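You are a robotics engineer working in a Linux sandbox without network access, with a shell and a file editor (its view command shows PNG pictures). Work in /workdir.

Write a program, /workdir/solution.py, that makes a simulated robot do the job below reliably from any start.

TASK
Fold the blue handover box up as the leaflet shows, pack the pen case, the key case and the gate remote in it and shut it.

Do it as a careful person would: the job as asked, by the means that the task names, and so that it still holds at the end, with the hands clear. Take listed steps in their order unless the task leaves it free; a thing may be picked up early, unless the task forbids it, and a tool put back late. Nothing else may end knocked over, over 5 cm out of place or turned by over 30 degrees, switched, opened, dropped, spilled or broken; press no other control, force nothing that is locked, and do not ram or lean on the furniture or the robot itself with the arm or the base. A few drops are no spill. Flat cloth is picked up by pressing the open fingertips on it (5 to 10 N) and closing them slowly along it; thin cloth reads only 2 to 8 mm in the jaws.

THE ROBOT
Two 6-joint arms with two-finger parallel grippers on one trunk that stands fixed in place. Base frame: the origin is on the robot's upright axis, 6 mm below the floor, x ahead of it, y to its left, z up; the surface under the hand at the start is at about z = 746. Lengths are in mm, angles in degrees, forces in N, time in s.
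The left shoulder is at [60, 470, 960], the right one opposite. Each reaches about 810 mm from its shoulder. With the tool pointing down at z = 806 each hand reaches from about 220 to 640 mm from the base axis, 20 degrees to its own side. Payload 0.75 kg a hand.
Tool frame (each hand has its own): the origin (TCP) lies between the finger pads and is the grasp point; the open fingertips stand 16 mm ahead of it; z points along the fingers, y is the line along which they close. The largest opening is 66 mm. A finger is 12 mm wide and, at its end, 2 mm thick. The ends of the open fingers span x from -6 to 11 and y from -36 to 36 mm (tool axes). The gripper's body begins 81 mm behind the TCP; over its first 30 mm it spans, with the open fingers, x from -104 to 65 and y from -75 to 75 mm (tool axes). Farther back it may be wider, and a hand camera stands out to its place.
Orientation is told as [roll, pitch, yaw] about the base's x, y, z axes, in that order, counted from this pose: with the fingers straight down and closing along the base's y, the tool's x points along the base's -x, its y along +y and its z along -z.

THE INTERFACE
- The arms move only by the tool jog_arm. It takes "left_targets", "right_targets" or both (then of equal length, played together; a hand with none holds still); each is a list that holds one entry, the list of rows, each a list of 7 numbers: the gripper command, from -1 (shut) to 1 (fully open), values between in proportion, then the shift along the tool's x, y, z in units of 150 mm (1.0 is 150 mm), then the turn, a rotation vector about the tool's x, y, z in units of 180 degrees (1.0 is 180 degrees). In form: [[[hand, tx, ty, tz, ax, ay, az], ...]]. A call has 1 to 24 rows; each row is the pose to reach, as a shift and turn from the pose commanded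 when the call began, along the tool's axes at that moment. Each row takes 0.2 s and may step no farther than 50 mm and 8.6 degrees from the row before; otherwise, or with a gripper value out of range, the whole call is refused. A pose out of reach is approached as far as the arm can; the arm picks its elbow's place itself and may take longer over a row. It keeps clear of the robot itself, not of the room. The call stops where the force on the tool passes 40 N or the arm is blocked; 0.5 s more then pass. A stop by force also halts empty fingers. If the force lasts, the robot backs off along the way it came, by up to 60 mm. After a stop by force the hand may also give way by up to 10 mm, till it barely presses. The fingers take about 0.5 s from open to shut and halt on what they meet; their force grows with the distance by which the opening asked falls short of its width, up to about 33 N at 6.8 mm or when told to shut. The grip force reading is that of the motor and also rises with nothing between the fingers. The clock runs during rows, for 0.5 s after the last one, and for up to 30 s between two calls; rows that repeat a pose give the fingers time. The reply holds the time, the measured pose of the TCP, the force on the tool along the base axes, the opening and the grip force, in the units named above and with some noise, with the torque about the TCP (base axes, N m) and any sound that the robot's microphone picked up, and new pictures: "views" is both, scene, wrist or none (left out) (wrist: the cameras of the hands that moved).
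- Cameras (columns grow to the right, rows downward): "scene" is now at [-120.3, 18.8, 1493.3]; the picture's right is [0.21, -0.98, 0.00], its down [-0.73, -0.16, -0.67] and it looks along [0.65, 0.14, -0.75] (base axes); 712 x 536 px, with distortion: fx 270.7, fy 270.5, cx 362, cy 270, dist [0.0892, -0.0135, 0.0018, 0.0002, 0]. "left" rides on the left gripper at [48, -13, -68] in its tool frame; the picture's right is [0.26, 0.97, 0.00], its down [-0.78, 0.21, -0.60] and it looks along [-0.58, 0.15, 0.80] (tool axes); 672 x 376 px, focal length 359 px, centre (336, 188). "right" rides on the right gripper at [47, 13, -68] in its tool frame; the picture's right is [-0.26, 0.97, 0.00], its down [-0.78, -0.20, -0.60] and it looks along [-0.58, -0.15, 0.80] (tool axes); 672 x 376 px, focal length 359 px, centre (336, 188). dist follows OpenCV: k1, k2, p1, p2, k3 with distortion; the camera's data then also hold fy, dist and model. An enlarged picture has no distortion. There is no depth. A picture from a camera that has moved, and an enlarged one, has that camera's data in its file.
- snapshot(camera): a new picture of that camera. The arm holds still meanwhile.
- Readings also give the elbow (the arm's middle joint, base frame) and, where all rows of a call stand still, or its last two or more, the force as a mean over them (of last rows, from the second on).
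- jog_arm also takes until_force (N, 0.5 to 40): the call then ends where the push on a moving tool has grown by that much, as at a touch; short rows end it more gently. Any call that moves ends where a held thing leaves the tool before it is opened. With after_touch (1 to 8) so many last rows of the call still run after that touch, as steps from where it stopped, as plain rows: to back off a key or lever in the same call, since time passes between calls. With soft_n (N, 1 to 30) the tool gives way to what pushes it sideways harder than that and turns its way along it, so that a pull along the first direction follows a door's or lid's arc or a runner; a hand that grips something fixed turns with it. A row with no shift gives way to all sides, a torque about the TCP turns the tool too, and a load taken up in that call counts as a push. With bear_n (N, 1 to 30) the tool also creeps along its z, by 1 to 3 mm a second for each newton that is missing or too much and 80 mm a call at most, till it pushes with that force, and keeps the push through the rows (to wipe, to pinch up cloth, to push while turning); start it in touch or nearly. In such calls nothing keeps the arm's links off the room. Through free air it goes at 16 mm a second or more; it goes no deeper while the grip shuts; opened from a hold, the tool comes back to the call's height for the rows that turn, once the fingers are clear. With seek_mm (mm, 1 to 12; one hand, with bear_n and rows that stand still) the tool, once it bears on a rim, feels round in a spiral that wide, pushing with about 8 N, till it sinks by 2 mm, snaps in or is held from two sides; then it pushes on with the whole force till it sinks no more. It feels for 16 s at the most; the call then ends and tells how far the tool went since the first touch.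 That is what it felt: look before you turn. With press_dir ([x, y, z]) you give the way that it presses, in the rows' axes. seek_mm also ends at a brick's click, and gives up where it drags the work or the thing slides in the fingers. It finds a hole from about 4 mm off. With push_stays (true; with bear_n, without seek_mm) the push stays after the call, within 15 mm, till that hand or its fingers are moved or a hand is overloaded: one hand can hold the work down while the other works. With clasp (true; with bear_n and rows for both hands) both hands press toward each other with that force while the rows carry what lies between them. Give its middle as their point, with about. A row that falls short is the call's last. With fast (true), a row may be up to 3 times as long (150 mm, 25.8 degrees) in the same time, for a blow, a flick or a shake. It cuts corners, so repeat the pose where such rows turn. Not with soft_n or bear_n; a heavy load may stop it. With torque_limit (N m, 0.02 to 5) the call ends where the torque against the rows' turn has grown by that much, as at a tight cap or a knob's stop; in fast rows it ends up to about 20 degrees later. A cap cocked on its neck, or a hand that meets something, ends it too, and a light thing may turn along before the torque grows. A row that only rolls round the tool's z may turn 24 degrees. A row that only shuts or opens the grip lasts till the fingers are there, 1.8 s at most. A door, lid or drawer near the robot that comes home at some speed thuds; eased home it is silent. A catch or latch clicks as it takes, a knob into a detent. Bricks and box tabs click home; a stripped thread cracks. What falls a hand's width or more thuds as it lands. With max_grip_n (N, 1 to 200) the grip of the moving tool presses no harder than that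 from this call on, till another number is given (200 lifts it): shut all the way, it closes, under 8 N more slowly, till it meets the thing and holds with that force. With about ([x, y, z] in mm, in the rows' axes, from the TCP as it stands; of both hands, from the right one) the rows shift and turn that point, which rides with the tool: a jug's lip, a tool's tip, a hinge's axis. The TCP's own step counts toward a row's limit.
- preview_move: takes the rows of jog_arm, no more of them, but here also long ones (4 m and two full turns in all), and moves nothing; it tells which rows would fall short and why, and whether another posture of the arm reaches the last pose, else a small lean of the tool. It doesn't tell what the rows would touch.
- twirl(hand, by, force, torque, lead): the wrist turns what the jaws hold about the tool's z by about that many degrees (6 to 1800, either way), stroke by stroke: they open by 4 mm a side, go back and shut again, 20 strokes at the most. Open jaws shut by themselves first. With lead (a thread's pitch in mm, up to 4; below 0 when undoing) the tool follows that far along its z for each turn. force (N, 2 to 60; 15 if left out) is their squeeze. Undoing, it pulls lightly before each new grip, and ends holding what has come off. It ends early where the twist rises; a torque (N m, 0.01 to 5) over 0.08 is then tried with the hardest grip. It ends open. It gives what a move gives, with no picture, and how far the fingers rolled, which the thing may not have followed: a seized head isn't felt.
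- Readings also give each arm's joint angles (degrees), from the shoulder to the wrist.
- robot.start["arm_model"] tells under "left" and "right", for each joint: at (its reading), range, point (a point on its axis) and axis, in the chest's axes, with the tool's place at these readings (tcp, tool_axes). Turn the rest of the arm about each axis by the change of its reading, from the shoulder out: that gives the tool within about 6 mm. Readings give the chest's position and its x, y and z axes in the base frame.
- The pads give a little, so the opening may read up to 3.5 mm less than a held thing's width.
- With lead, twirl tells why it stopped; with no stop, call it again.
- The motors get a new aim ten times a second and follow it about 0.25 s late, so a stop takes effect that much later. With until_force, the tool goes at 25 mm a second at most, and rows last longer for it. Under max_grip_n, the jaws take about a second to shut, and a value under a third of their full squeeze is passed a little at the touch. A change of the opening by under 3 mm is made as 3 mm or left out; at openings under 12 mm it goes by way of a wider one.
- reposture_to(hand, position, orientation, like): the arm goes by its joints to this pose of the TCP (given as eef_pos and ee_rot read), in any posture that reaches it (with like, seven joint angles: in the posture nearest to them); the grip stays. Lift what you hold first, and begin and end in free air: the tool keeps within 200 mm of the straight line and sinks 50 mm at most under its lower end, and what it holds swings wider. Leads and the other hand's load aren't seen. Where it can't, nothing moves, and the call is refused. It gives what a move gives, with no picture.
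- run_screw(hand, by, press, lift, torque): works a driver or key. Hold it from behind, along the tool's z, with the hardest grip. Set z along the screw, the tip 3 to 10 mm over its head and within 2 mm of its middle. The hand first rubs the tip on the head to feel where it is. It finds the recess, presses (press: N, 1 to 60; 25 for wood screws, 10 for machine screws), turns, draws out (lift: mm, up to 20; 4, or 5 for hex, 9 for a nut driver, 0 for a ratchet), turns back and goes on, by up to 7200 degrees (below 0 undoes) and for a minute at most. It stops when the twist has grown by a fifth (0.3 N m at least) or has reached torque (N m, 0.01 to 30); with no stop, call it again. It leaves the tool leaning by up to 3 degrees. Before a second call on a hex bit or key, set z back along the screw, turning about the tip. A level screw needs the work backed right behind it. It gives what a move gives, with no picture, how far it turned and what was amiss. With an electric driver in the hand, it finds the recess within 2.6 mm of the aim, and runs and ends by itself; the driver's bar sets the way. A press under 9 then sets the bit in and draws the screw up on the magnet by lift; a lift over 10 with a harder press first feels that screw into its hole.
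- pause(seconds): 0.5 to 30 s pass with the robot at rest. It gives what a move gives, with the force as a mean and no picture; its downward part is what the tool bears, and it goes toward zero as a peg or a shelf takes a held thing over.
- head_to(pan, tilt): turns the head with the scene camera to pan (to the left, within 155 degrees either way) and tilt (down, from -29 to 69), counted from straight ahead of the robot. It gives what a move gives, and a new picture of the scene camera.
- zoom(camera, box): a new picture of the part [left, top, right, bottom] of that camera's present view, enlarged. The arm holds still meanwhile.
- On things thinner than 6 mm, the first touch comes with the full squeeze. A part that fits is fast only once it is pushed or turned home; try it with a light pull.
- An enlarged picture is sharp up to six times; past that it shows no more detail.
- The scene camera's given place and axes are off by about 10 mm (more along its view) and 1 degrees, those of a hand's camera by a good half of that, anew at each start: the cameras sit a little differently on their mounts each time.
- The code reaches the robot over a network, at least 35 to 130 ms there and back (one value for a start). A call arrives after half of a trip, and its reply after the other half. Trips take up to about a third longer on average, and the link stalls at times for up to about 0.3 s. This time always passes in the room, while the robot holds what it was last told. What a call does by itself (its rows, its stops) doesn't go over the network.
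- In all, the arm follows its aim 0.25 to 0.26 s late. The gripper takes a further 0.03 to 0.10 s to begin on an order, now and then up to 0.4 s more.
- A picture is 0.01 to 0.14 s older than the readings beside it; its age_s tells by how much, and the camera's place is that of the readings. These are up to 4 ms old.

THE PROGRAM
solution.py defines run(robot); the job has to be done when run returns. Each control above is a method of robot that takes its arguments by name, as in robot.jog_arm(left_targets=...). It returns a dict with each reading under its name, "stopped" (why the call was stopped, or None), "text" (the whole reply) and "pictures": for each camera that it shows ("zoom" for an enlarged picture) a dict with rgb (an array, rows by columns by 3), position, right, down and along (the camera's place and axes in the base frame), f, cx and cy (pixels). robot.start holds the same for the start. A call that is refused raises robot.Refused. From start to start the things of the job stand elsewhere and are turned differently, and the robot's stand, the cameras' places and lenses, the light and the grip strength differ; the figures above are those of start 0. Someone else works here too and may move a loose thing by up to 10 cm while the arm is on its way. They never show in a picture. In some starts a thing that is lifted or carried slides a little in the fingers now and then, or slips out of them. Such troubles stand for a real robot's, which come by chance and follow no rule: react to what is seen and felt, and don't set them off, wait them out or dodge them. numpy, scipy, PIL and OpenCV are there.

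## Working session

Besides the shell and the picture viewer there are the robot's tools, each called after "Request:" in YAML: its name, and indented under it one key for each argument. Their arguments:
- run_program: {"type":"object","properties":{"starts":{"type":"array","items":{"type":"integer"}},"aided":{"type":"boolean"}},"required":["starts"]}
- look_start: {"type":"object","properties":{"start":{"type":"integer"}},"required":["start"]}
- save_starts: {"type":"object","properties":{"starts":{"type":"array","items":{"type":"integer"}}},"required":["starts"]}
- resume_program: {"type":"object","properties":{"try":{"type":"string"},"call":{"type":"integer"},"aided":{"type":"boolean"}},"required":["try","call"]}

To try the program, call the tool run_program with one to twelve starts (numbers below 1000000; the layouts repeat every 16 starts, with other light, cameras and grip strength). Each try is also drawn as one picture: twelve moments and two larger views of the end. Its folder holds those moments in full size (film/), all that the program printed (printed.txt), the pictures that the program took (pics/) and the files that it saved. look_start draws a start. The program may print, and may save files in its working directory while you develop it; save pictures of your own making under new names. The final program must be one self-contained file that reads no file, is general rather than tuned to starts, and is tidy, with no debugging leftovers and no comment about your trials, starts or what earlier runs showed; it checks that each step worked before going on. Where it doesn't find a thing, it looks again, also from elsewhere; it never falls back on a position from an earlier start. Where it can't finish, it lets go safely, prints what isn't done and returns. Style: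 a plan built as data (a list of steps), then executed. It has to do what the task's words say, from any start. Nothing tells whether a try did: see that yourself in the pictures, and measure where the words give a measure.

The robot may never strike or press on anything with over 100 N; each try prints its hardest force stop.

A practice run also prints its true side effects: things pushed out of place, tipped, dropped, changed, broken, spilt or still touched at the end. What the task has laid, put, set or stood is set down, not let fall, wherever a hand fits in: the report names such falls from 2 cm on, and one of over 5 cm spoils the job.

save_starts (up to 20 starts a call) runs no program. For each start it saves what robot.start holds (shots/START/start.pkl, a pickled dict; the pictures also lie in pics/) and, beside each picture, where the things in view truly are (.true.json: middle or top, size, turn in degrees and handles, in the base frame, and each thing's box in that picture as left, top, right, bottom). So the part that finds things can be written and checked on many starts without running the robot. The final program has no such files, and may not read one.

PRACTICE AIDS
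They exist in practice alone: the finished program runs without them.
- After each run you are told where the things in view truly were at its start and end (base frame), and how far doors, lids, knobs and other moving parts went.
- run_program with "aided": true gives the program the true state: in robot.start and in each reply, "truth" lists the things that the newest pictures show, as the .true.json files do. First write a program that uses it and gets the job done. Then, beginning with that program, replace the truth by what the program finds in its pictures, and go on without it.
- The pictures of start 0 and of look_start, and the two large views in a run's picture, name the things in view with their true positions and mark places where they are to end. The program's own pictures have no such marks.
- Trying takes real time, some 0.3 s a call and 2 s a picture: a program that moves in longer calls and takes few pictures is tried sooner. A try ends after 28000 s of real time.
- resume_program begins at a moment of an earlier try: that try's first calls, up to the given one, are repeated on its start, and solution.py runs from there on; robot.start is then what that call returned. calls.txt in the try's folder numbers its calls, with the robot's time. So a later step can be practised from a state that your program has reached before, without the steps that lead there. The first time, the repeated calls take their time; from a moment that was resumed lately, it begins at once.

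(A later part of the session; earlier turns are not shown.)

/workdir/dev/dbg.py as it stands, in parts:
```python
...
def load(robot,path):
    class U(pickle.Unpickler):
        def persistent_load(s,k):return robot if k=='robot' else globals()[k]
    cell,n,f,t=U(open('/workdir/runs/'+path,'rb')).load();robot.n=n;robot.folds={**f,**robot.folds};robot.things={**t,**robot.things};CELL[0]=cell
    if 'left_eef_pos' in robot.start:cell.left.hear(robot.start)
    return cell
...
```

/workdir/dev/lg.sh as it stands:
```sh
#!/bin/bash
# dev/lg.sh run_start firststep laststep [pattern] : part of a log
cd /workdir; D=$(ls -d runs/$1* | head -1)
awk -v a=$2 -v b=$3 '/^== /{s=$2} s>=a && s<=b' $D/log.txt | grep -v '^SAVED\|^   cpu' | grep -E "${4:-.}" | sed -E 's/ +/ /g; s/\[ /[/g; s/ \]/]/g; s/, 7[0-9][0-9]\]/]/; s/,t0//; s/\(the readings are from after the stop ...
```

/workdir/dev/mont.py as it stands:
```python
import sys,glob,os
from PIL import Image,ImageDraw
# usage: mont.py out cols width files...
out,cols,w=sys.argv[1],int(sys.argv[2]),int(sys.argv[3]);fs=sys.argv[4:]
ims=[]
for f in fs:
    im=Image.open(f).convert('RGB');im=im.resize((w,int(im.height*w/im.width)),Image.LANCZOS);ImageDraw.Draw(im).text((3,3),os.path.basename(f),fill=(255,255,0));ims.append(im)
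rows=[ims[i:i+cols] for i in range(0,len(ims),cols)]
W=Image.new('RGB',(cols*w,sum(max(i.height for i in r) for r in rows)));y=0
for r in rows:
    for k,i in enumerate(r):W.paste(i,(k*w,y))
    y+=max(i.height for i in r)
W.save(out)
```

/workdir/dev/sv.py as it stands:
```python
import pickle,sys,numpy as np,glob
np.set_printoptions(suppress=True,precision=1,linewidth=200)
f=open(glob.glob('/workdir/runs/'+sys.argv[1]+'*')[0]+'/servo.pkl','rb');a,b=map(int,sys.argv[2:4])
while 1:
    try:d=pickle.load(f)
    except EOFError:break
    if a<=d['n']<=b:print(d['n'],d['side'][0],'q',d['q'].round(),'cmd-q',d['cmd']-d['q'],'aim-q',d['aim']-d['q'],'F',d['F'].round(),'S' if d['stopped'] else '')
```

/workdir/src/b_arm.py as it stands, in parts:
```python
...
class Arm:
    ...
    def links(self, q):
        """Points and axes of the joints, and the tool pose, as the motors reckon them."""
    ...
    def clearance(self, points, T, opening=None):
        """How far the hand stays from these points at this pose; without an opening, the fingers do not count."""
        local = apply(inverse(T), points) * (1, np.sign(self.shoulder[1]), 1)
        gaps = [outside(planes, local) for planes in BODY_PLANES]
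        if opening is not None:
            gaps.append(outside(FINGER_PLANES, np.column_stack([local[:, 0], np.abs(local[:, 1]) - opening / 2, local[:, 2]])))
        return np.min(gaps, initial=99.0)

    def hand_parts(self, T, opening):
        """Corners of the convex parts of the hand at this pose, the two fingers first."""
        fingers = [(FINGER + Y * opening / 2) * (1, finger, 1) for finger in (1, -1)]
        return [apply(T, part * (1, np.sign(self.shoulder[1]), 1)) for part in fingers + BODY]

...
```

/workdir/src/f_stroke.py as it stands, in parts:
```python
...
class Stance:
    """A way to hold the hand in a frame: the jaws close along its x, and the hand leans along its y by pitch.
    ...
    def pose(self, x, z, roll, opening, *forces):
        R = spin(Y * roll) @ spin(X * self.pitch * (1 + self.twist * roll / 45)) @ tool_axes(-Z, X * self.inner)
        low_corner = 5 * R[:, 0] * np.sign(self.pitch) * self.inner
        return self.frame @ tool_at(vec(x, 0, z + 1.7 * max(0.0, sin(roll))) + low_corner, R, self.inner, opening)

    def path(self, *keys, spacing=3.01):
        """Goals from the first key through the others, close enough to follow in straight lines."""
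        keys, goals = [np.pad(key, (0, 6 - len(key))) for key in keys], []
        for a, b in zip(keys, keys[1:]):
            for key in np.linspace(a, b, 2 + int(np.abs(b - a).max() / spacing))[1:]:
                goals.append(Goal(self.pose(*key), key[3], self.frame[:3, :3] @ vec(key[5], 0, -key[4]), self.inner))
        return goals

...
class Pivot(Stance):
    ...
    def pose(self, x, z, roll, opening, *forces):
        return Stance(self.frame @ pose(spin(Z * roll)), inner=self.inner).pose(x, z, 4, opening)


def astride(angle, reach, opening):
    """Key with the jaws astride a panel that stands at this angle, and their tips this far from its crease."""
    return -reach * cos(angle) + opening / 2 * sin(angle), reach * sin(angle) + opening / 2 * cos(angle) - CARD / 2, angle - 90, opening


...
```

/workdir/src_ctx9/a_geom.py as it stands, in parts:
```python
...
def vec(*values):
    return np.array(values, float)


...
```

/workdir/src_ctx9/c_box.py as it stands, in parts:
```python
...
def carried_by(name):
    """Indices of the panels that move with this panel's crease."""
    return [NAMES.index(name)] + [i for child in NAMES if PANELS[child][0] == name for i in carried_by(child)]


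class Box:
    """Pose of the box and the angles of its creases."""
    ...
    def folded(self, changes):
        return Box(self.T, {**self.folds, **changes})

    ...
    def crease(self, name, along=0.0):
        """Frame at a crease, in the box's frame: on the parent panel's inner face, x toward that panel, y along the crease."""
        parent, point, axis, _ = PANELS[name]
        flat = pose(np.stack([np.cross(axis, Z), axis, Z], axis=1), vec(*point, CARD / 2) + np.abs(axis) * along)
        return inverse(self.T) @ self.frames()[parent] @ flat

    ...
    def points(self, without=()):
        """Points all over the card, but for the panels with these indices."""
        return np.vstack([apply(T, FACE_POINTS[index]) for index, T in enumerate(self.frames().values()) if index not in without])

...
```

```bash
cd /workdir && cp -r src src_ctx10 && dev/lg.sh 084_start0 14 14 | head -60; echo ------; dev/lg.sh 084_start4 14 14 | head -34
```

```text
== 14 roll the inner wall over into its slots
[381] look 351/429 [402. 228.] 12 L=84.9(92.0) F=28.9(32.7) T=30.5(1.3) I=-24.4(1.4)
 plan 1.4 [417. 108.] 22 [0.0, 0.0, 0.0, 0.1]
[390] look FAILED 3/172 [382. 127.] 33 LF=88.9(80.1) T=30.5(1.2) I=-24.4(1.2)
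[394] look FAILED 22/722 [412. 90.] 32 
[396] look 671/741 [344. 16.] -1 
 stroke left 0 -1 0 0.0
[402] look 511/584 [345. 15.] -1 LF=88.8(80.1) F=26.0(31.4) T=31.0(1.2) I=-23.3(1.2)
While trying to roll the inner wall over into its slots: the right hand cannot get at the box
[403] trouble tip [3.7 34.6 2.4] F [-0.2 3.9 27.2] w 0.0 25.7 L=86.4 LF=80.1 F=31.4
[409] look 671/740 [344. 19.] -1 F=25.7 T=30.1 I=-21.8
 plan 1.7 [404. 109.] 19 [0.0, 0.0, 0.0, 0.0]
 stroke left -8.0 1 0 0.3
[416] clamp tip [-91.7 -14.6 24.2] F [-1.4 3.7 0.7] w 2.0 32.8 L=92.0 LF=88.1 F=30.1
[421] look 499/583 [404. 109.] 18 LF=89.6(80.1) T=28.8(1.1) I=-22.4(1.2)
 stroke left 0 -1 0 0.0
[427] look 541/611 [406. 107.] 18 LF=89.6(80.1) T=28.6(1.1)
 stroke right -25 1 0 0.1
[433] bent tip [-5.6 -134.2 33.1] F [-5.3 -3.1 2.5] w 2.6 13.5 L=86.4 LF=80.1 F=26.0 T=10.2 I=11.5
[434] bent tip [-4.4 -138.1 14.3] F [-9.9 -6.2 6.1] w 2.6 13.6 F=4.7 T=13.9 I=44.6
[435] bent tip [-4.2 -120.6 26.] F [-0.2 -0.9 1.1] w 15.5 0.0 F=23.8 T=1.3 I=19.4
[436] bent tip [-5.1 -125.8 21.3] F [-9.8 -5.8 6.4] w 3.6 33.3 F=22.0 T=13.0 I=23.8
[437] bent tip [-4. -128.3 8.] F [-13. -9.9 8.3] w 3.0 33.4 F=5.4 T=68.7
[438] bent tip [-3.8 -128.2 7.6] F [-9.7 -7.4 6.4] w 3.0 33.4 T=71.0 I=22.7
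[441] look 539/607 [406. 107.] 19 LF=89.7(80.1) F=10.4(11.8) T=30.0(39.9) I=32.2(19.4)
 stroke right -25 1 0.65 0.0
[445] rolled -145,48 x0.0 tip [-14.5 -147.4 47.7] F [-6.1 -3.7 2.1] w 20.1 0.0 F=12.9 T=39.9 I=19.4
[446] rolled -129,58 x0.4 tip [-18. -124.1 58.3] F [-3.4 -2.4 0.2] w 39.6 0.1 F=28.4 T=48.2 I=21.9
[447] rolled -111,64 x-0.4 tip [-18.1 -108. 62.3] F [-5.9 -5.1 2.1] w 55.4 0.1 L=85.3 F=38.0 T=55.4 I=25.2
[448] rolled -85,64 x-0.9 tip [-17.9 -84.8 60.9] F [-6.9 -5.1 3.6] w 61.1 0.1 L=83.4 LF=82.2 F=52.1 T=67.4 I=30.4
[449] rolled -74,66 x-0.9 tip [-17.7 -73.1 64.] F [-3.8 -4.9 3.] w 41.6 2.8 L=82.2 F=55.9 T=66.3 I=33.0
[450] rolled -59,72 x-1.1 tip [-17.3 -60.1 70.1] F [-6. -6.2 2.6] w 45.2 1.8 L=81.3 R=85.5 LF=85.5 F=70.5 T=56.4 I=28.1
[451] rolled -50,72 x-0.9 tip [-16.4 -48.8 72.1] F [-6.5 -6.5 3.7] w 48.5 0.9 LF=88.0 RF=88.6 F=82.5 T=49.4 I=24.4
[452] rolled -44,70 x-1.1 tip [-16.3 -43.2 70.7] F [-5. -5.9 4.7] w 53.1 0.5 LF=89.3 F=85.1 T=50.4
[453] rolled -40,54 x-1.2 tip [-19.1 -43.5 44.8] F [-3.7 -1.7 5.9] w 50.5 2.0 L=86.7 R=86.7 T=68.8 I=45.5
[454] rolled -39,43 x-0.7 tip [-19.7 -46.4 32.2] F [-4.4 -3.6 4.8] w 45.5 1.2 L=89.5 R=89.5 F=86.4 T=84.4 I=48.1
[455] rolled -43,33 x0.5 tip [-23.9 -43.7 23.5] F [-5. -4.6 3.5] w 39.9 0.5 RF=89.5 F=87.8 T=90.5
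[456] rolled -52,23 x0.6 tip [-23.8 -50.9 17.5] F [-6.8 -5.7 4.5] w 29.0 2.0 T=96.0 I=55.2
[457] rolled -64,17 x0.4 tip [-23. -57. 15.] F [-8. -6.1 4.8] w 22.4 21.8 F=88.8 I=63.2
[458] rolled -73,16 x-0.8 tip [-23.1 -58.8 15.1] F [-6.1 -3.1 3.5] w 20.8 27.5 T=90.6 I=71.4
[459] clamp tip [-23.2 -70.1 14.9] F [-7.6 -4.6 6.] w 18.8 28.2 T=84.8 I=80.2
[461] rocked 8 tip [-22.6 -74.9 12.3] F [-4.3 -5.9 7.4] w 8.2 33.2 L=88.5 R=88.5 F=89.8 T=74.4 I=105.9
[462] rocked 14 tip [-23.9 -74.7 8.8] F [0.2 -1.6 8.4] w 8.2 32.8 T=76.9 I=103.5
 TXT 463 heard: click, click
[463] rocked 20 tip [-26. -74.9 4.4] F [-0.7 -3. 14.8] w 8.2 32.9 T=80.3 I=100.2
[474] top tip [-20.3 -71.9 53.4] F [3.2 0.3 22.6] w 0.0 25.8 T=85.4 I=93.7
[483] look 412/466 [404. 104.] 18 F=86.4(89.5) T=29.8(85.0) I=94.7(94.1)
------
== 14 roll the inner wall over into its slots
[417] look 307/336 [376. 163.] 31 L=89.6(92.0) F=23.2(29.6) T=35.4(1.3) I=-27.1(1.3)
 plan 0.7 [376. 133.] 31 [0.0, 0.4, 0.0, 0.0]
[422] look 315/393 [377. 134.] 32 L=85.7(86.5) LF=90.5(78.9) F=22.7(29.3) T=35.5(1.2) I=-27.0(1.3)
 stroke left -15 -1 0 0.4
[431] look 391/524 [382. 137.] 32 LF=91.1(78.6) F=22.2(29.2) T=35.6(1.2) I=-26.9(1.3)
 stroke right -25 1 0 0.0
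[435] bent tip [-3.1 -134. 34.8] F [-3.6 -2.4 0.4] w 2.2 19.7 L=86.2 R=89.9 LF=77.5 RB=92.6 F=26.5 T=10.6 I=12.0
[436] bent tip [-2.6 -137.2 18.1] F [-10.5 -4.5 6.4] w 2.3 19.6 F=7.1 T=13.6 I=43.9
[437] bent tip [-6.3 -120.5 25.] F [-0.8 -0.4 1.9] w 15.7 0.2 F=24.9 T=1.3 I=18.7
[438] bent tip [-4.9 -124.5 22.6] F [-10.3 -3. 4.5] w 3.8 23.3 F=23.9 T=9.0 I=24.1
[439] bent tip [-2.8 -127.2 8.8] F [-11.7 -5.1 6.2] w 3.6 24.4 F=6.1 T=64.8
[440] bent tip [-2.6 -127.1 8.9] F [-9.6 -5. 5.1] w 3.5 23.9 T=66.1
[443] look 441/553 [383. 138.] 32 LF=91.3(77.5) F=7.2(11.2) T=30.5(37.0) I=30.2(18.8)
 stroke right -35 1 0.65 0.2
[450] rolled -145,48 x0.0 tip [-13.4 -148.3 52.8] F [-6.5 -1.4 2.1] w 19.4 0.0 R=88.7 F=13.8 T=38.2 I=19.0
[451] rolled -129,58 x0.4 tip [-16.8 -120. 63.7] F [6.1 -0.4 -3.2] w 39.4 0.1 F=30.0 T=48.1 I=23.3
[452] rolled -111,64 x-0.7 tip [-18.9 -104.1 65.8] F [-6.3 -2.7 0.9] w 55.4 0.2 L=83.9 LF=78.4 F=37.8 T=55.2 I=27.2
[453] rolled -85,64 x-1.6 tip [-17.9 -84.5 63.5] F [-8.1 -4.2 3.4] w 61.1 0.1 L=82.3 LF=80.2 RB=91.6 F=48.0 T=64.7 I=31.6
[454] rolled -74,66 x-1.7 tip [-16.4 -74.4 67.7] F [-8.3 -5.2 4.] w 42.8 2.2 L=80.8 R=87.5 F=54.5 T=61.7 I=32.8
[455] rolled -59,72 x-1.6 tip [-15.4 -58.1 74.5] F [-5.6 -4.4 0.5] w 46.5 1.5 LF=85.4 RF=87.7 F=72.1 T=51.5 I=26.9
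[456] rolled -50,72 x-1.7 tip [-14.8 -46.9 76.9] F [-2.6 -3.5 3.1] w 50.1 1.5 LF=88.0 RF=88.9 F=83.1 T=44.7 I=23.0
[457] rolled -44,70 x-2.1 tip [-15.1 -43. 75.9] F [-7.2 -4.3 4.7] w 54.2 1.2 T=46.7
[458] rolled -40,54 x-2.3 tip [-16.8 -43.3 50.9] F [9.1 5.4 3.4] w 50.1 2.7 L=86.2 F=79.5 T=64.5 I=45.1
[459] rolled -39,43 x-1.8 tip [-17.1 -44.6 38.3] F [6. 5. 2.1] w 45.8 1.9 L=89.3 R=89.3 LF=89.1 F=82.6 T=66.2 I=61.6
[460] rolled -43,33 x-1.1 tip [-18.2 -46.7 31.2] F [0.9 1.4 5.2] w 39.6 0.4 F=85.2 I=71.4
[461] rolled -52,23 x-0.6 tip [-19.7 -51.1 24.4] F [0.8 1.6 3.6] w 28.1 0.8 F=87.2 T=70.6 I=79.9
[462] rolled -64,17 x-0.8 tip [-20.5 -60.6 18.1] F [-1.2 1.2 2.5] w 18.2 1.1 F=88.9 I=97.7
[463] rolled -73,16 x-1.3 tip [-20.7 -68.3 16.6] F [-0.1 1.4 1.4] w 9.5 9.4 F=89.9 T=69.3 I=109.3
[464] clamp tip [-20.7 -73.4 16.5] F [0.6 1.7 2.3] w 8.8 7.9 I=110.5
[466] rocked 8 tip [-23.3 -73.2 14.8] F [1.5 -0.6 2.5] w 8.5 24.1 
[467] rocked 14 tip [-25.2 -73. 11.3] F [2.6 -0.5 6.4] w 8.3 24.3 
[468] rocked 20 tip [-27.7 -72.8 6.6] F [-1.1 -1.3 14.4] w 8.5 24.6 
[477] clamp tip [-17.2 -74.6 24.7] F [-5.7 0.2 0.3] w 8.2 24.3 T=63.4 I=116.3
```

```bash
cd /workdir && dev/lg.sh 084_start3 14 14 'bent|rolled -(4|3|5|6|7)[0-9],[1-5]|clamp|rocked 20|top' | cut -c1-150 | head -24; echo; BOX=1 dev/lg.sh 084_start0 17 18 | head -42
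```

```text
[624] bent tip [-3.8 -132.7 35.1] F [-2. -1.2 0.1] w 1.9 32.9 L=86.9 LF=84.7 F=27.9 T=10.5 I=11.7
[625] bent tip [-3.2 -136.9 18.7] F [-9.5 -6.9 6.5] w 1.9 32.9 F=9.0 T=13.9 I=43.3
[626] bent tip [-3.2 -118.2 28.7] F [1.2 0.8 0.9] w 14.3 0.0 F=27.7 T=1.4 I=18.1
[627] bent tip [-2.7 -123.3 25.8] F [-6.9 -4.6 5.4] w 3.0 32.9 T=14.9
[628] bent tip [-2. -128. 10.6] F [-10.2 -9.3 7.6] w 2.7 33.3 F=8.5 T=71.6 I=16.9
[629] bent tip [-1.8 -128. 10.5] F [-8.7 -8. 6.3] w 2.7 33.1 T=72.9
[647] rolled -40,54 x-1.6 tip [-17.4 -45.2 48.6] F [-5.5 -2.1 6.1] w 50.2 1.8 L=88.4 R=88.4 F=78.2 T=73.4 I=39.0
[648] rolled -39,43 x-0.8 tip [-17.2 -45.3 42.3] F [-6.8 -5.4 9.6] w 47.5 1.2 L=89.7 R=89.7 F=79.8 T=71.0 I=49.8
[649] rolled -43,33 x0.3 tip [-17.1 -45.3 35.5] F [0. -0.2 8.] w 40.5 0.8 RF=89.2 F=82.9 T=65.6 I=64.2
[650] rolled -52,23 x0.6 tip [-19.6 -52.1 23.1] F [-7.3 -4.8 6.2] w 28.6 2.0 LF=89.4 F=87.3 T=75.0 I=74.7
 TXT 651 stopped in row 5 (right hand): the held thing left the tool
[653] rolled -64,17 x0.6 tip [-18. -62.7 18.] F [-3.9 -3.5 6.7] w 17.3 2.7 F=88.8 T=79.6 I=88.0
[654] rolled -73,16 x0.3 tip [-17.9 -67.9 18.2] F [-4.7 -4. 5.4] w 11.6 12.7 T=70.1 I=105.0
[655] clamp tip [-17.8 -75.2 18.] F [-6.4 -5. 5.6] w 8.1 33.0 R=88.4 F=89.9 T=71.3 I=108.9
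[659] rocked 20 tip [-21.2 -75.2 9.3] F [1. 0. 15.] w 8.1 32.7 T=72.9 I=107.3
[665] clamp tip [-15. -75.5 21.5] F [7.6 6.6 0.4] w 8.1 32.2 
[669] rocked 20 tip [-18.5 -75.7 13.3] F [0.6 -0.2 13.9] w 8.1 33.5 
[674] clamp tip [-15.2 -75.8 20.4] F [5.5 4.4 -0.6] w 8.1 33.7 L=88.7
[678] rocked 20 tip [-19. -76. 12.1] F [1.8 -0.4 13.6] w 8.1 32.9 
[686] clamp tip [-16.5 -75.9 23.] F [-1.9 -1. 2.2] w 8.1 33.2 
[690] rocked 20 tip [-21.1 -76.3 14.4] F [1.3 0.8 13.9] w 8.1 32.9 
[704] top tip [-17.7 -71.5 52.5] F [4.6 4.2 23.1] w 0.0 24.3 T=87.4 I=91.8

== 17 raise the back wall
[488] look 536/599 [404. 103.] 18 B=-1.3 lid=2.2(-0.0)
 plan 0.0 [404. 103.] 18 [0.0, 0.0]
 stroke right -30 1 0 0.0
[496] clamp tip [-6.2 -77.3 18.3] F [-3.7 -3.7 3.5] w 8.2 33.2 box[409, 113],18 I=94.9
[497] look 457/490 [404. 101.] 18 
 stroke left 0 -1 0 0.0
[502] under tip [-0.9 298.7 18.6] F [1.4 1.4 -5.] w 66.0 0.1 box[407, 112],18 lid=4.4
[506] up tip [0.9 80.1 221.1] F [-2.6 4.2 -0.9] w 66.0 0.0 box[407, 112],18,t1 B=81.2 lid=9.9 flap=2.2
[511] look 475/515 [404. 101.] 18 B=34.3 lid=2.8(0.0)
== 18 fold in the lid's left wing
[512] look 473/515 [404. 101.] 18 B=34.2 LW=0.1
 plan 0.3 [404. 101.] -2 [0.0, 0.0]
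[514] look 445/475 [404. 103.] -1 
 stroke left -70 -1 0 0.0
[521] clamp tip [-117.9 207.8 95.2] F [2.5 0.5 -0.1] w 1.7 32.9 box[409, 116],-1 
[524] turned tip [-68.6 194. 112.4] F [-3.9 1.6 0.9] w 1.7 33.1 box[412, 114],-1 lid=-1.0 flap=-9.2 LW=132.7
[528] look 514/573 [406. 102.] -2 B=35.7 LW=75.2(74.3)
 plan 0.1 [406. 102.] -2 [0.1, 0.0]
[529] look 516/573 [406. 102.] -2 
 stroke left -75 1 0 0.0
 TXT 531 left hand out of reach, approached as far as the arm can: row 3 (row 3: the arm would meet the robot's body; short by 9.0 mm and 0.0 degrees)
While trying to fold in the lid's left wing: the left arm was stopped
[532] trouble tip [-139.6 239.1 126.9] F [-0.4 0.8 1.9] w 38.0 0.0 box[410, 115],-1 lid~-2.5 flap=-1.4 LW=74.3
[545] look 572/653 [404. 98.] -2 B=35.1 LW=75.3(74.3)
 plan 0.0 [404. 98.] -2 [0.0, 0.0]
 stroke right -30 1 0 0.0
[554] clamp tip [-3.3 -76.7 24.2] F [-1.5 -5.9 2.2] w 8.2 33.7 box[409, 109],-2 B=35.8
[555] look 525/582 [404. 96.] -2 I=90.0(95.3)
 stroke left -75 -1 0 0.0
[559] squeezed tip [-56.5 204.4 96.4] F [-4.9 -0.4 1.8] w 22.4 0.4 box[426, 102],-8 lid=-1.0 LW=104.8
[562] look 535/587 [409. 95.] -4 I=90.0(95.3) B=33.3 LW=79.2(78.3)
 plan 0.0 [409. 95.] -4 [0.0, 0.0]
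[563] look 534/587 [409. 95.] -4 I=90.0(95.3)
 stroke left -75 -1 0 0.0
[569] squeezed tip [-53.5 208.1 93.] F [-5. 0.5 2.2] w 19.5 1.3 box[430, 100],-9 LW=112.4
[572] look 538/589 [408. 95.] -4 I=90.0(95.3) B=32.5 LW=79.2(78.3)
 plan 0.0 [408. 95.] -4 [0.0, 0.0]
[573] look 541/589 [408. 95.] -4 I=90.0(95.3)
 stroke left -75 -1 0 0.0
[578] squeezed tip [-53.3 210.5 90.9] F [-3.3 -0.8 2.2] w 17.2 3.3 box[430, 101],-9 LW=116.3
[581] look 542/587 [410. 94.] -4 I=90.0(95.3) B=32.1 LW=79.2(78.3)
```

```bash
cd /workdir && cat dev/exp_wings.py; grep -v TXT runs/081*/log.txt | cut -c1-170 | tail -22; ls runs/084_start0*/my | sed -n '/05[3-7]/p' | tr '\n' ' '
```

```text
def pick(arm,frame,K,pitches,inners=(1,-1)):
  S=[Stance(frame,p,i) for p in pitches for i in inners]
  M=[min(arm.margin(g.T) for g in s.path(*K)[::3]) for s in S];print(np.array(M))
  return S[int(np.argmax(np.minimum(M,8)))]
def outer(xo,zo,r,w):return (xo+w*cos(r),zo-w*sin(r),r,w,0)
@experiment
def run(robot):
  cell=load(robot,'080_start0/state_u.pkl');a,b=cell.left,cell.right;sync(cell)
  for s in(-1,1):
    name=('wing',s);Lf=cell.box.frames()['lid']
    def grip(th,i,back=0,lam=20):
      d=vec(s*cos(th),0,sin(th));m=vec(-s*sin(th),0,cos(th))
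      return Lf@tool_at(vec(s*WING_X,240,0)+30*d,tool_axes(-Y*cos(lam)-d*sin(lam),m*i))@shift(-Z*back)
    M=[min(a.margin(grip(t,i)) for t in range(0,136,15)) for i in(1,-1)];print(M);i=(1,-1)[int(np.argmax(M))]
    a.swing(grip(0,i,60),36,cell.table+230);a.move(grip(0,i),36);a.settle(2);a.jaws(0,4,max_grip_n=200);note(cell,'grip',a,0,'shl')
    for t0 in(0,45,90):
      a.follow([Goal(grip(t,i),0) for t in range(t0+5,t0+46,5)],turn=5.5);note(cell,f'w{t0+45}',a)
    a.hold(8);note(cell,'held',a,0,'shl')
    a.follow([Goal(grip(t,i),0) for t in range(130,74,-5)],turn=5.5);a.jaws(26,3);a.move(grip(75,i,95),26);sync(cell);save(cell,f'v{s}')
    Lf=cell.box.frames()['lid']
    def sq(x,w,i,back=0,lam=15):
      return Lf@tool_at(vec(s*(WING_X-x),240,w/2-1.5),tool_axes(-Y*cos(lam)-s*X*sin(lam),Z*i))@shift(-Z*back)
    M=[min(a.margin(sq(x,36,i)) for x in(-35,35)) for i in(1,-1)];print(M);i=(1,-1)[int(np.argmax(M))]
    a.swing(sq(-38,32,i,60),38,cell.table+230);a.move(sq(-38,32,i),38);a.settle(2)
    for x in(-10,10,36):a.move(sq(x,34,i),38,pace=4);note(cell,f'sq{x}',a)
    a.follow([Goal(sq(36,w,i),w) for w in(34,30,26,22,22)]);a.hold(8);note(cell,'squeezed',a,0,'shl')
    a.follow([Goal(sq(36,w,i),w+4) for w in(30,40,54,54)]);a.move(sq(20,54,i,95),58);sync(cell);save(cell,f'w{s}')
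[490 1241s] held tip [-67.8 183.6 124. ] F [-4.6  0.9 -0.4] w 1.7 33.4 box[414, 103, 748],-4,t0 
[494] sync box[415, 103, 748],-4,t0 lid~-1.4 flap=-1.4 LW=75.6
SAVED v-1 at call 494
[np.float64(17.157619464052175), np.float64(19.01797643162672)]
[498 1260s] sq-10 tip [-100.9  189.6  116.4] F [-4.3 -0.6  0.8] w 38.0 0.0 box[415, 103, 748],-4,t0 LW=87.3
[499 1262s] sq10 tip [-83.2 188.  116.6] F [-5.7 -0.7  0.6] w 38.0 0.0 box[415, 103, 748],-4,t0 LW=111.3
[500 1264s] sq36 tip [-57.1 188.  116.2] F [-5.8 -0.   1.1] w 38.3 1.5 box[419, 102, 748],-6,t0 B=41.2 LW=123.5
[504 1276s] squeezed tip [-53.7 192.3 114. ] F [-0.6 -0.7  1.6] w 21.4 2.5 box[418, 103, 749],-5,t1 B=42.4 LW=152.1
[507] sync box[417, 103, 748],-5,t0 B=41.4 LW=90.6
SAVED w-1 at call 507
[np.float64(2.5090544060488753), np.float64(4.0082915717624275)]
Traceback (most recent call last):
  File "solution.py", line 1012, in run
    try: f(robot)
         ~^^^^^^^
  File "solution.py", line 1057, in run
    a.swing(grip(0,i,60),36,cell.table+230);a.move(grip(0,i),36);a.settle(2);a.jaws(0,4,max_grip_n=200);note(cell,'grip',a,0,'shl')
    ~~~~~~~^^^^^^^^^^^^^^^^^^^^^^^^^^^^^^^^
  File "solution.py", line 386, in swing
    raise Trouble(f"the {self.side} arm did not get to its next pose")
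<run_path>.Trouble: the left arm did not get to its next pose

0545.pkl 0545.png 0548.pkl 0548.png 0555.pkl 0555.png 0562.pkl 0562.png 0563.pkl 0563.png 0572.pkl 0572.png 0573.pkl 0573.png 
```

```bash
cd /workdir && cat dev/off.py | head -30; cat dev/dry.sh; cat > /tmp/w.py <<'E'
import sys; sys.path.insert(0,'/workdir/dev')
import glob
src=''.join(open(f).read() for f in sorted(glob.glob('/workdir/src/*.py')))+open('/workdir/dev/dbg.py').read()
exec(src)
class R: start={};folds={};things={}
cell=load(R(),'084_start0/state_17.pkl');arm=cell.left
name=('wing',-1)
for flap in (0,-10,60):
  box=Box(np.eye(4),cell.box.folds).folded({'flap':flap,('wing',1):90,'lid':0})
  pts=box.points(carried_by(name))
  print('flap',flap)
  for along,reach in((240,25),(240,33),(248,33),(250,25),(220,34)):
    row=[]
    for pitch in (0,10,20,30,40,50,60,70,80,90):
      st=Stance(box.crease(name,along),-pitch)
      row.append(min(max([a for a in range(80,171) if all(arm.clearance(pts,Stance(st.frame,-pitch,i).pose(*astride(b,reach,0)),0)>1.5 for b in (a,a-10))]+[0]) for i in (1,)))
    print(along,reach,row)
E
python3 /tmp/w.py
```

```text
# offline helpers: exec(open('/workdir/dev/off.py').read())
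import glob,pickle,json,types,sys,time
exec(''.join(open(f).read() for f in sorted(glob.glob('/workdir/src/*.py')))+open('/workdir/dev/dbg.py').read())
def fake(n):
    r=types.SimpleNamespace(start=pickle.load(open(f'/workdir/shots/{n}/start.pkl','rb')),n=0,folds={});return r
def truth(n):
    d={}
    for f in glob.glob(f'/workdir/shots/{n}/pics/*.true.json'):
        j=json.load(open(f))
        for t in (j if isinstance(j,list) else j['things']):d[t['name']]=t
    return d
export OMP_NUM_THREADS=1; cd /workdir; (python3 dev/dry.py $1 > /tmp/d1.txt 2>&1 &  python3 dev/dry.py $2 > /tmp/d2.txt 2>&1; wait); cat /tmp/d1.txt /tmp/d2.txt | sed -E 's/plan [012]\.[0-9] \[[^]]*\] -?[0-9]+ \[[^]]*\];? ?//g; s/transfer -?[0-9]+ -?1 [012]\.[0-9]* right 0//' | grep -vE '^[0-9]+ [a-z_]+ [0-9]+s *$' | cut -c1-220
flap 0
240 25 [146, 145, 143, 142, 138, 134, 128, 126, 130, 112]
240 33 [148, 147, 146, 143, 140, 137, 131, 130, 133, 126]
248 33 [148, 147, 146, 143, 140, 137, 137, 138, 142, 127]
250 25 [146, 145, 143, 142, 139, 135, 135, 137, 134, 115]
220 34 [148, 147, 146, 144, 140, 137, 131, 124, 115, 105]
flap -10
240 25 [146, 145, 144, 143, 140, 137, 133, 131, 136, 127]
240 33 [148, 147, 146, 145, 143, 140, 136, 135, 138, 140]
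248 33 [148, 147, 146, 145, 143, 141, 141, 142, 153, 143]
250 25 [146, 145, 144, 144, 142, 139, 140, 149, 144, 130]
220 34 [148, 147, 146, 144, 141, 138, 134, 127, 119, 110]
flap 60
240 25 [146, 145, 140, 126, 121, 119, 102, 0, 0, 0]
240 33 [148, 147, 142, 129, 124, 124, 114, 97, 0, 0]
248 33 [148, 147, 136, 127, 127, 124, 113, 94, 80, 0]
250 25 [146, 145, 132, 124, 124, 114, 97, 80, 0, 0]
220 34 [148, 147, 146, 141, 128, 118, 111, 108, 0, 0]
```

```bash
cd /workdir && cat > /tmp/w.py <<'E'
exec(open('/workdir/dev/off.py').read())
class R: start={};folds={};things={}
cell=load(R(),'084_start0/state_17.pkl');arm=cell.left
name=('wing',-1)
P={f:Box(np.eye(4),cell.box.folds).folded({'flap':f,('wing',1):90,'lid':0}).points(carried_by(name)) for f in range(0,-61,-3)}
box=Box(np.eye(4),cell.box.folds).folded({'lid':0})
for along,reach in((240,25),(244,28),(247,25),(247,29),(250,25),(250,29)):
    row=[]
    for pitch in (55,60,65,70,75,80,85):
      row.append([max([f for f in P if arm.clearance(P[f],Stance(box.crease(name,along),-pitch,i).pose(*astride(152,reach,0)),2)>1.5]+[-99]) for i in (1,-1)])
    print(along,reach,row)
E
python3 /tmp/w.py; grep -E '^53[01] ' runs/084_start0*/calls.txt | cut -c1-200; python3 dev/sv.py 084_start0 530 531; python3 dev/sv.py 084_start3 863 864;  grep "TXT 864" runs/084_start3*/log.txt
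```

```text
240 25 [[-54, -48], [-45, -99], [-99, -99], [-99, -99], [-99, -99], [-99, -99], [-99, -99]]
244 28 [[-45, -42], [-39, -39], [-39, -99], [-33, -99], [-99, -99], [-99, -99], [-99, -99]]
247 25 [[-42, -39], [-39, -39], [-36, -99], [-99, -99], [-99, -99], [-99, -99], [-99, -99]]
247 29 [[-39, -39], [-36, -36], [-36, -30], [-24, -15], [-99, -99], [-99, -99], [-99, -99]]
250 25 [[-39, -39], [-36, -36], [-33, -21], [-12, -99], [-99, -99], [-99, -99], [-99, -99]]
250 29 [[-36, -36], [-33, -33], [-33, -21], [-12, -15], [-12, -24], [-99, -99], [-99, -99]]
530 1246.0 s jog_arm
531 1247.2 s jog_arm
530 l q [  25.   -5.  157.  -68.   66. -112.] cmd-q [ 0.3 -0.1  0.1 -0.3  0.2 -0.2] aim-q [ 0.1 -0.2  0.1 -0.1 -0.1  0. ] F [ 0. -0.  2.] 
531 l q [  21.   -3.  157.  -72.   63. -110.] cmd-q [-12.9   7.8   0.  -16.6  -6.2   8.5] aim-q [-12.7   7.8   0.4 -16.4  -6.1   8.3] F [-0.  1.  2.] 
864 l q [  24.    0.  150.  -54.   72. -100.] cmd-q [ 2.6  1.7  2.4 -2.7  0.2 -6.5] aim-q [ 2.4  1.6  2.4 -2.3 -0.1 -6.3] F [3. 2. 2.] 
  TXT 864 left hand out of reach, approached as far as the arm can: row 18 (row 18: the arm would meet the robot's body; short by 2.0 mm and 5.0 degrees)
```

```bash
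cd /workdir && cat > /tmp/w.py <<'E'
exec(open('/workdir/dev/off.py').read())
class R: start={};folds={};things={}
cell=load(R(),'084_start0/state_17.pkl');arm=cell.left
for q in ([25,-5,157,-68,66,-112],[21,-3,157,-72,63,-110],[24,0,150,-54,72,-100],[26.6,1.7,152.4,-56.7,72.2,-106.5]):
    P,A,T=arm.links(vec(*q));print('elbow',P[2]-arm.shoulder,'wrist',P[3]-arm.shoulder,'tcp',T[:3,3]-arm.shoulder,'x',T[:3,0].round(2))
    for part in arm.hand_parts(T,38)[2:]:
        p=part-arm.shoulder;print('   ',p.min(0),p.max(0),'r',np.hypot(*p[:,:2].T).min().round())
print(arm.upper,arm.fore,arm.hand,arm.crook)
E
python3 /tmp/w.py; grep -h "meet the robot" runs/*/log.txt | cut -c1-200 | head; grep -l "meet the robot" runs/*/log.txt; ls runs/084_start0*/ runs/084_start0*/film | head -60 | tr '\n' ' '
```

```text
elbow [ 30.1  14.  304. ] wrist [157.7  73.6  39.1] tcp [209.1 -89.2 -64.8] x [1.  0.2 0.1]
    [161.3 -75.6 -93.5] [212.7  37.3  53.4] r 164.0
    [110.9 -46.3 -56.9] [225.1 128.5  93.7] r 131.0
    [ 69.1 -43.7 -45.8] [154.7  34.5  26.2] r 70.0
    [223.8 -28.2 -48.3] [259.3  15.   -8.1] r 224.0
elbow [ 40.9  15.7 302.6] wrist [163.6  62.8  33. ] tcp [215.3 -98.7 -72.7] x [1.  0.2 0.1]
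    [ 168.   -86.3 -100.5] [218.2  27.9  46.1] r 169.0
    [117.1 -56.6 -64.1] [230.8 117.8  88. ] r 130.0
    [ 75.4 -53.6 -53.8] [160.5  24.5  19.1] r 76.0
    [230.1 -38.3 -55. ] [265.4   4.9 -14.4] r 230.0
elbow [ 54.4  24.2 299.9] wrist [191.4  85.2  40.1] tcp [193.8 -82.  -69.2] x [ 0.9 -0.2  0.3]
    [148.  -64.5 -95.2] [237.6  44.5  50.9] r 152.0
    [140.5 -34.1 -62.5] [243.3 137.9  99.1] r 144.0
    [ 84.3  -5.4 -61.5] [171.5  68.7  20.2] r 85.0
    [230.7 -39.7 -43.9] [266.7   2.   -0.2] r 231.0
elbow [ 61.2  30.6 298. ] wrist [178.4  89.3  28.2] tcp [189.4 -83.  -72.4] x [ 1.  -0.   0.1]
    [ 153.4  -59.1 -103.1] [215.9  41.4  44.8] r 157.0
    [132.4 -26.1 -66.4] [228.7 136.   82.6] r 142.0
    [ 73.6  -8.1 -55.3] [156.8  54.8  16.4] r 76.0
    [224.  -28.6 -57.3] [257.3   9.1 -17.3] r 224.0
305.7982014335597 300.0266154860265 199.82164547415778 11.229074517803586
  TXT 559 left hand out of reach, approached as far as the arm can: row 1 (row 1: the arm would meet the robot's body; short by 5.0 mm and 0.0 degrees)
  TXT 531 left hand out of reach, approached as far as the arm can: row 3 (row 3: the arm would meet the robot's body; short by 9.0 mm and 0.0 degrees)
  TXT 864 left hand out of reach, approached as far as the arm can: row 18 (row 18: the arm would meet the robot's body; short by 2.0 mm and 5.0 degrees)
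runs/070_start0/log.txt
runs/084_start0/log.txt
runs/084_start3/log.txt
runs/084_start0/: calls.txt film film.png log.txt my pics printed.txt servo.pkl solution.py state_0.pkl state_1.pkl state_10.pkl state_11.pkl state_12.pkl state_13.pkl state_14.pkl state_15.pkl state_16.pkl state_17.pkl state_2.pkl state_3.pkl state_4.pkl state_5.pkl state_6.pkl state_7.pkl state_8.pkl state_9.pkl state_bent.pkl  runs/084_start0/film: 00_0s.png 01_49s.png 02_112s.png 03_194s.png 04_310s.png 05_482s.png 06_669s.png 07_877s.png 08_1048s.png 09_1297s.png 10_1598s.png 11_1841s.png 
```

```bash
cd /workdir && dev/lg.sh 084_start3 15 17 'look.*(B=|FAILED)| up |While|==' | cut -c1-130 | head -20; cat src/d_vision.py | sed -n '/^class Edges/,$p'
```

```text
== 15 square the left back ear
[716] look 358/410 [367. 133.] 21 L=87.7(89.1) LB=83.0(84.8)
[727] look 373/413 [365. 130.] 21 L=87.9(89.1) LB=84.2(85.6)
== 16 square the right back ear
[728] look FAILED 372/413 [365. 130.] 21 R=90.4(89.1) RB=-3.0(85.2)
[730] look 495/546 [365. 130.] 21 R=90.1 RB=84.9(85.2)
== 17 raise the back wall
[731] look 501/545 [366. 130.] 21 B=-2.7 lid=4.3(-0.1)
[757] up tip [0.8 78.9 219.6] F [-3.4 2.4 -0.4] w 65.1 0.0 
[762] look 437/460 [367. 127.] 11 B=-1.6(-0.0) lid=2.0
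[773] up tip [-0.2 78.3 221.6] F [-3.1 2.5 -0.6] w 65.1 0.1 
[778] look 441/460 [369. 129.] 11 B=-1.8(-0.0) lid=2.1
[789] up tip [-0.2 79.3 219.2] F [-2.9 2.4 -0.7] w 65.1 0.1 
[794] look 434/454 [366. 128.] 11 B=-1.9(-0.0) lid=2.3
[805] up tip [-1.6 78.8 220.6] F [-2.7 3.6 -1.] w 65.1 0.1 
While trying to raise the back wall: the back wall does not stay up
[822] look 525/572 [367. 128.] 11 B=-1.4 lid=2.3(0.0)
[842] up tip [-0.9 79.2 219.9] F [-2.3 3.1 -0.6] w 65.1 0.6 box[365, 140],11,t1 LB~87.6 B=81.2 lid=9.9 flap=2.4
[847] look 409/498 [368. 125.] 11 B=36.6 lid=-0.1(0.0)
class Edges:
    """The edges of the box at which a picture should turn from blue to something else."""

    def __init__(self, view, box, panels=range(len(NAMES))):
        chosen = np.flatnonzero(np.isin(EDGE_PANEL, list(panels)))
        panel, eye = EDGE_PANEL[chosen], view.T[:3, 3]
        frames = np.array(list(box.frames().values()))[panel]
        middle = np.einsum("nij,nj->ni", frames[:, :3, :3], EDGE_POINT[chosen]) + frames[:, :3, 3]
        out, face = np.einsum("nij,nj->ni", frames[:, :3, :3], EDGE_OUT[chosen]), frames[:, :3, 2]
        face = face * np.sign(((eye - middle) * face).sum(1, keepdims=True))
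        along = np.cross(face, out)
        across = np.cross(along, unit(eye - middle))
        length, across = np.linalg.norm(across, axis=1), unit(across)
        near, far = middle + face * CARD / 2, middle - face * CARD / 2
        hits, depths = box.cast(eye, np.vstack([near - 5 * across, near + 2 * across, far + 2.5 * across]) - eye)
        (inside, beside, beyond), behind = hits.reshape(3, -1), depths.reshape(3, -1) > 1
        striped = EDGE_CUT[chosen] & ((face * across).sum(1) < -0.5) & behind[1]
        backed = (inside == panel) | (striped & (inside >= 0) & behind[0])
        points, along = np.vstack([near, far]), np.vstack([along, -along])
        pixels = view.project(points)
        keep = np.append(backed & ((beside < 0) | striped), striped & (beyond >= 0) & behind[2])
        keep &= view.sample(view.hidden, pixels[None], 1)[0] < 0.1
        self.view, self.points, self.pixels = view, points[keep], pixels[keep]
        self.panel, self.length = np.tile(panel, 2)[keep], np.tile(length, 2)[keep]
        run = (view.project(points + along) - pixels)[keep]
        self.normals = unit(np.stack([-run[:, 1], run[:, 0]], axis=1))

    def crossings(self, reach):
        """For each pixel step along the normals, the offset at which the blue ends there, or infinity."""
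        offsets = np.arange(-reach - 2, reach + 1.1)
        if not len(self.points):
            return np.zeros((0, 2 * reach + 1))
        card = self.view.sample(self.view.card, self.pixels[:, None] + self.normals[:, None] * offsets[:, None]) - 0.4
        before, after = card[:, 2:-1], card[:, 3:]
        return np.where((before >= 0) & (after < 0) & (card[:, :-3] > 0.1), offsets[2:-1] + before / (before - after + 1e-9), np.inf)

    def misses(self, reach):
        places = self.crossings(reach)
        return places[np.arange(len(places)), np.abs(places).argmin(1)]

    def score(self, slack):
        """Length of edge that is where it should be, less a part of the length that is not."""
        return float(self.length @ (np.exp(-(self.misses(int(2 * slack)) / slack) ** 2) - 0.3))

    def agree(self, least, share=0.5):
        """Whether this share of the edges, and this many samples of them, are where they should be."""
        return (np.abs(self.misses(3)) < 1.8).sum() >= max(least, share * len(self.points))


def slid(view, box, panels):
    """The box shifted and turned on the table to where these panels fit best."""
    edges, reach = Edges(view, box, panels), 70
    near = cv2.distanceTransform(np.isinf(edges.crossings(reach)).astype(np.uint8).reshape(1, -1), cv2.DIST_L1, 3)
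    if near is None:
        return box
    votes = np.pad(np.exp(-(near.reshape(len(edges.points), -1) / 3) ** 2), ((0, 0), (1, 1)))
    J = twist_columns(view.slopes(edges.points, edges.normals), edges.points, box.T)[:, [0, 1, 5]]
    moves = np.mgrid[-27:28:3, -27:28:3, -10:11].reshape(3, -1).T
    places = np.clip(np.round(J @ moves.T) + reach + 1, 0, 2 * reach + 2).astype(int)
    x, y, yaw = moves[(edges.length @ np.take_along_axis(votes, places, axis=1)).argmax()]
    return Box(box.T @ pose(spin(Z * yaw), (x, y, 0)), box.folds)


def refined(view, box, panels, doubts, reaches):
    """Fit the box's place and its creases to the edges of these panels; doubts tell how far each crease may give."""
    drift = np.zeros(2 + len(NAMES))
    for reach in reaches:
        edges, frames = Edges(view, box, panels), box.frames()
        misses, slopes = edges.misses(reach), view.slopes(edges.points, edges.normals)
        columns = list(twist_columns(slopes, edges.points, box.T)[:, [0, 1, 5]].T)
        for name in NAMES[1:]:
            turning = twist_columns(slopes, edges.points, frames[name] @ shift(vec(*PANELS[name][1], 0)))[:, 3:]
            columns.append(turning @ PANELS[name][2] * np.isin(edges.panel, carried_by(name)))
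        found = np.isfinite(misses)
        step = robust_step(np.transpose(columns)[found], misses[found], max(0.7, reach / 5), drift, np.append((10, 10, 4), doubts))[0]
        drift += step
        box = Box(box.T @ pose(spin(Z * step[2]), (*step[:2], 0)), {name: box.folds[name] + turn for name, turn in zip(NAMES[1:], step[3:])})
    return box


def track(view, box, loose):
    """The box as the picture shows it.

    loose gives a range of angles for each crease that was worked on; untouched and locked creases stay as they are."""
    def settled(open_names):
        return set(range(len(NAMES))).difference(*map(carried_by, open_names))

    waiting = [name for name in NAMES if name in loose]
    firm = {name: angle for name, angle in box.folds.items() if angle in (0, 90) and name not in loose}
    doubts = [1e-9 if name in firm else 6.0 if name in loose else 1.5 for name in NAMES[1:]]
    box = refined(view, slid(view, box, settled(waiting)), settled(waiting), doubts, (8, 5, 3))
    while waiting:
        name = waiting.pop(0)
        panels = settled(waiting).intersection(carried_by(name))
        choices = [box.folded({name: angle}) for angle in np.arange(loose[name][0], loose[name][1] + 1, 3.0)]
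        box = max(choices, key=lambda choice: Edges(view, choice, panels).score(4))
        box = refined(view, box, settled(waiting), doubts, (8, 4))
    return refined(view, box, settled(()), doubts, (4, 3)).folded(firm)
```

```bash
cd /workdir && rm -f pics/m.png; python3 dev/mont.py pics/m.png 2 640 runs/084_start3/my/0762.png runs/084_start3/my/0847.png runs/084_start3/my/0728.png runs/084_start0/my/0427.png; BOX=1 dev/lg.sh 084_start3 17 17 | sed -n '3,10p;30,50p' | cut -c1-150
```

```text
 plan 0.2 [366. 130.] 11 [0.0, 0.0]
 stroke right -30 1 0 0.0
[741] clamp tip [-6.1 -74.9 22.5] F [-2.3 -1.8 1.5] w 8.4 32.9 box[364, 149],22 T=88.5
[747] look 420/448 [367. 133.] 12 
 stroke left 0 -1 0 0.0
[753] under tip [2.5 298.8 18.7] F [2.5 0.6 -4.] w 65.1 0.0 box[365, 144],11 
[757] up tip [0.8 78.9 219.6] F [-3.4 2.4 -0.4] w 65.1 0.0 box[365, 144],11 
[762] look 437/460 [367. 127.] 11 B=-1.6(-0.0) lid=2.0
[822] look 525/572 [367. 128.] 11 B=-1.4 lid=2.3(0.0)
 plan 0.0 [367. 128.] 11 [0.0, 0.0]
 stroke right -30 1 0 0.0
[832] clamp tip [-6.6 -78.7 11.4] F [-2.9 -4.6 1.9] w 8.4 32.8 box[366, 143],12 T=87.0 I=93.6
[833] look 433/458 [368. 125.] 11 
 stroke left 0 -1 0 0.0
[838] under tip [0. 298.5 19.3] F [2.2 -0. -4.1] w 65.3 0.6 box[364, 139],11 lid=4.1
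[842] up tip [-0.9 79.2 219.9] F [-2.3 3.1 -0.6] w 65.1 0.6 box[365, 140],11,t1 LB~87.6 B=81.2 lid=9.9 flap=2.4
[847] look 409/498 [368. 125.] 11 B=36.6 lid=-0.1(0.0)
```

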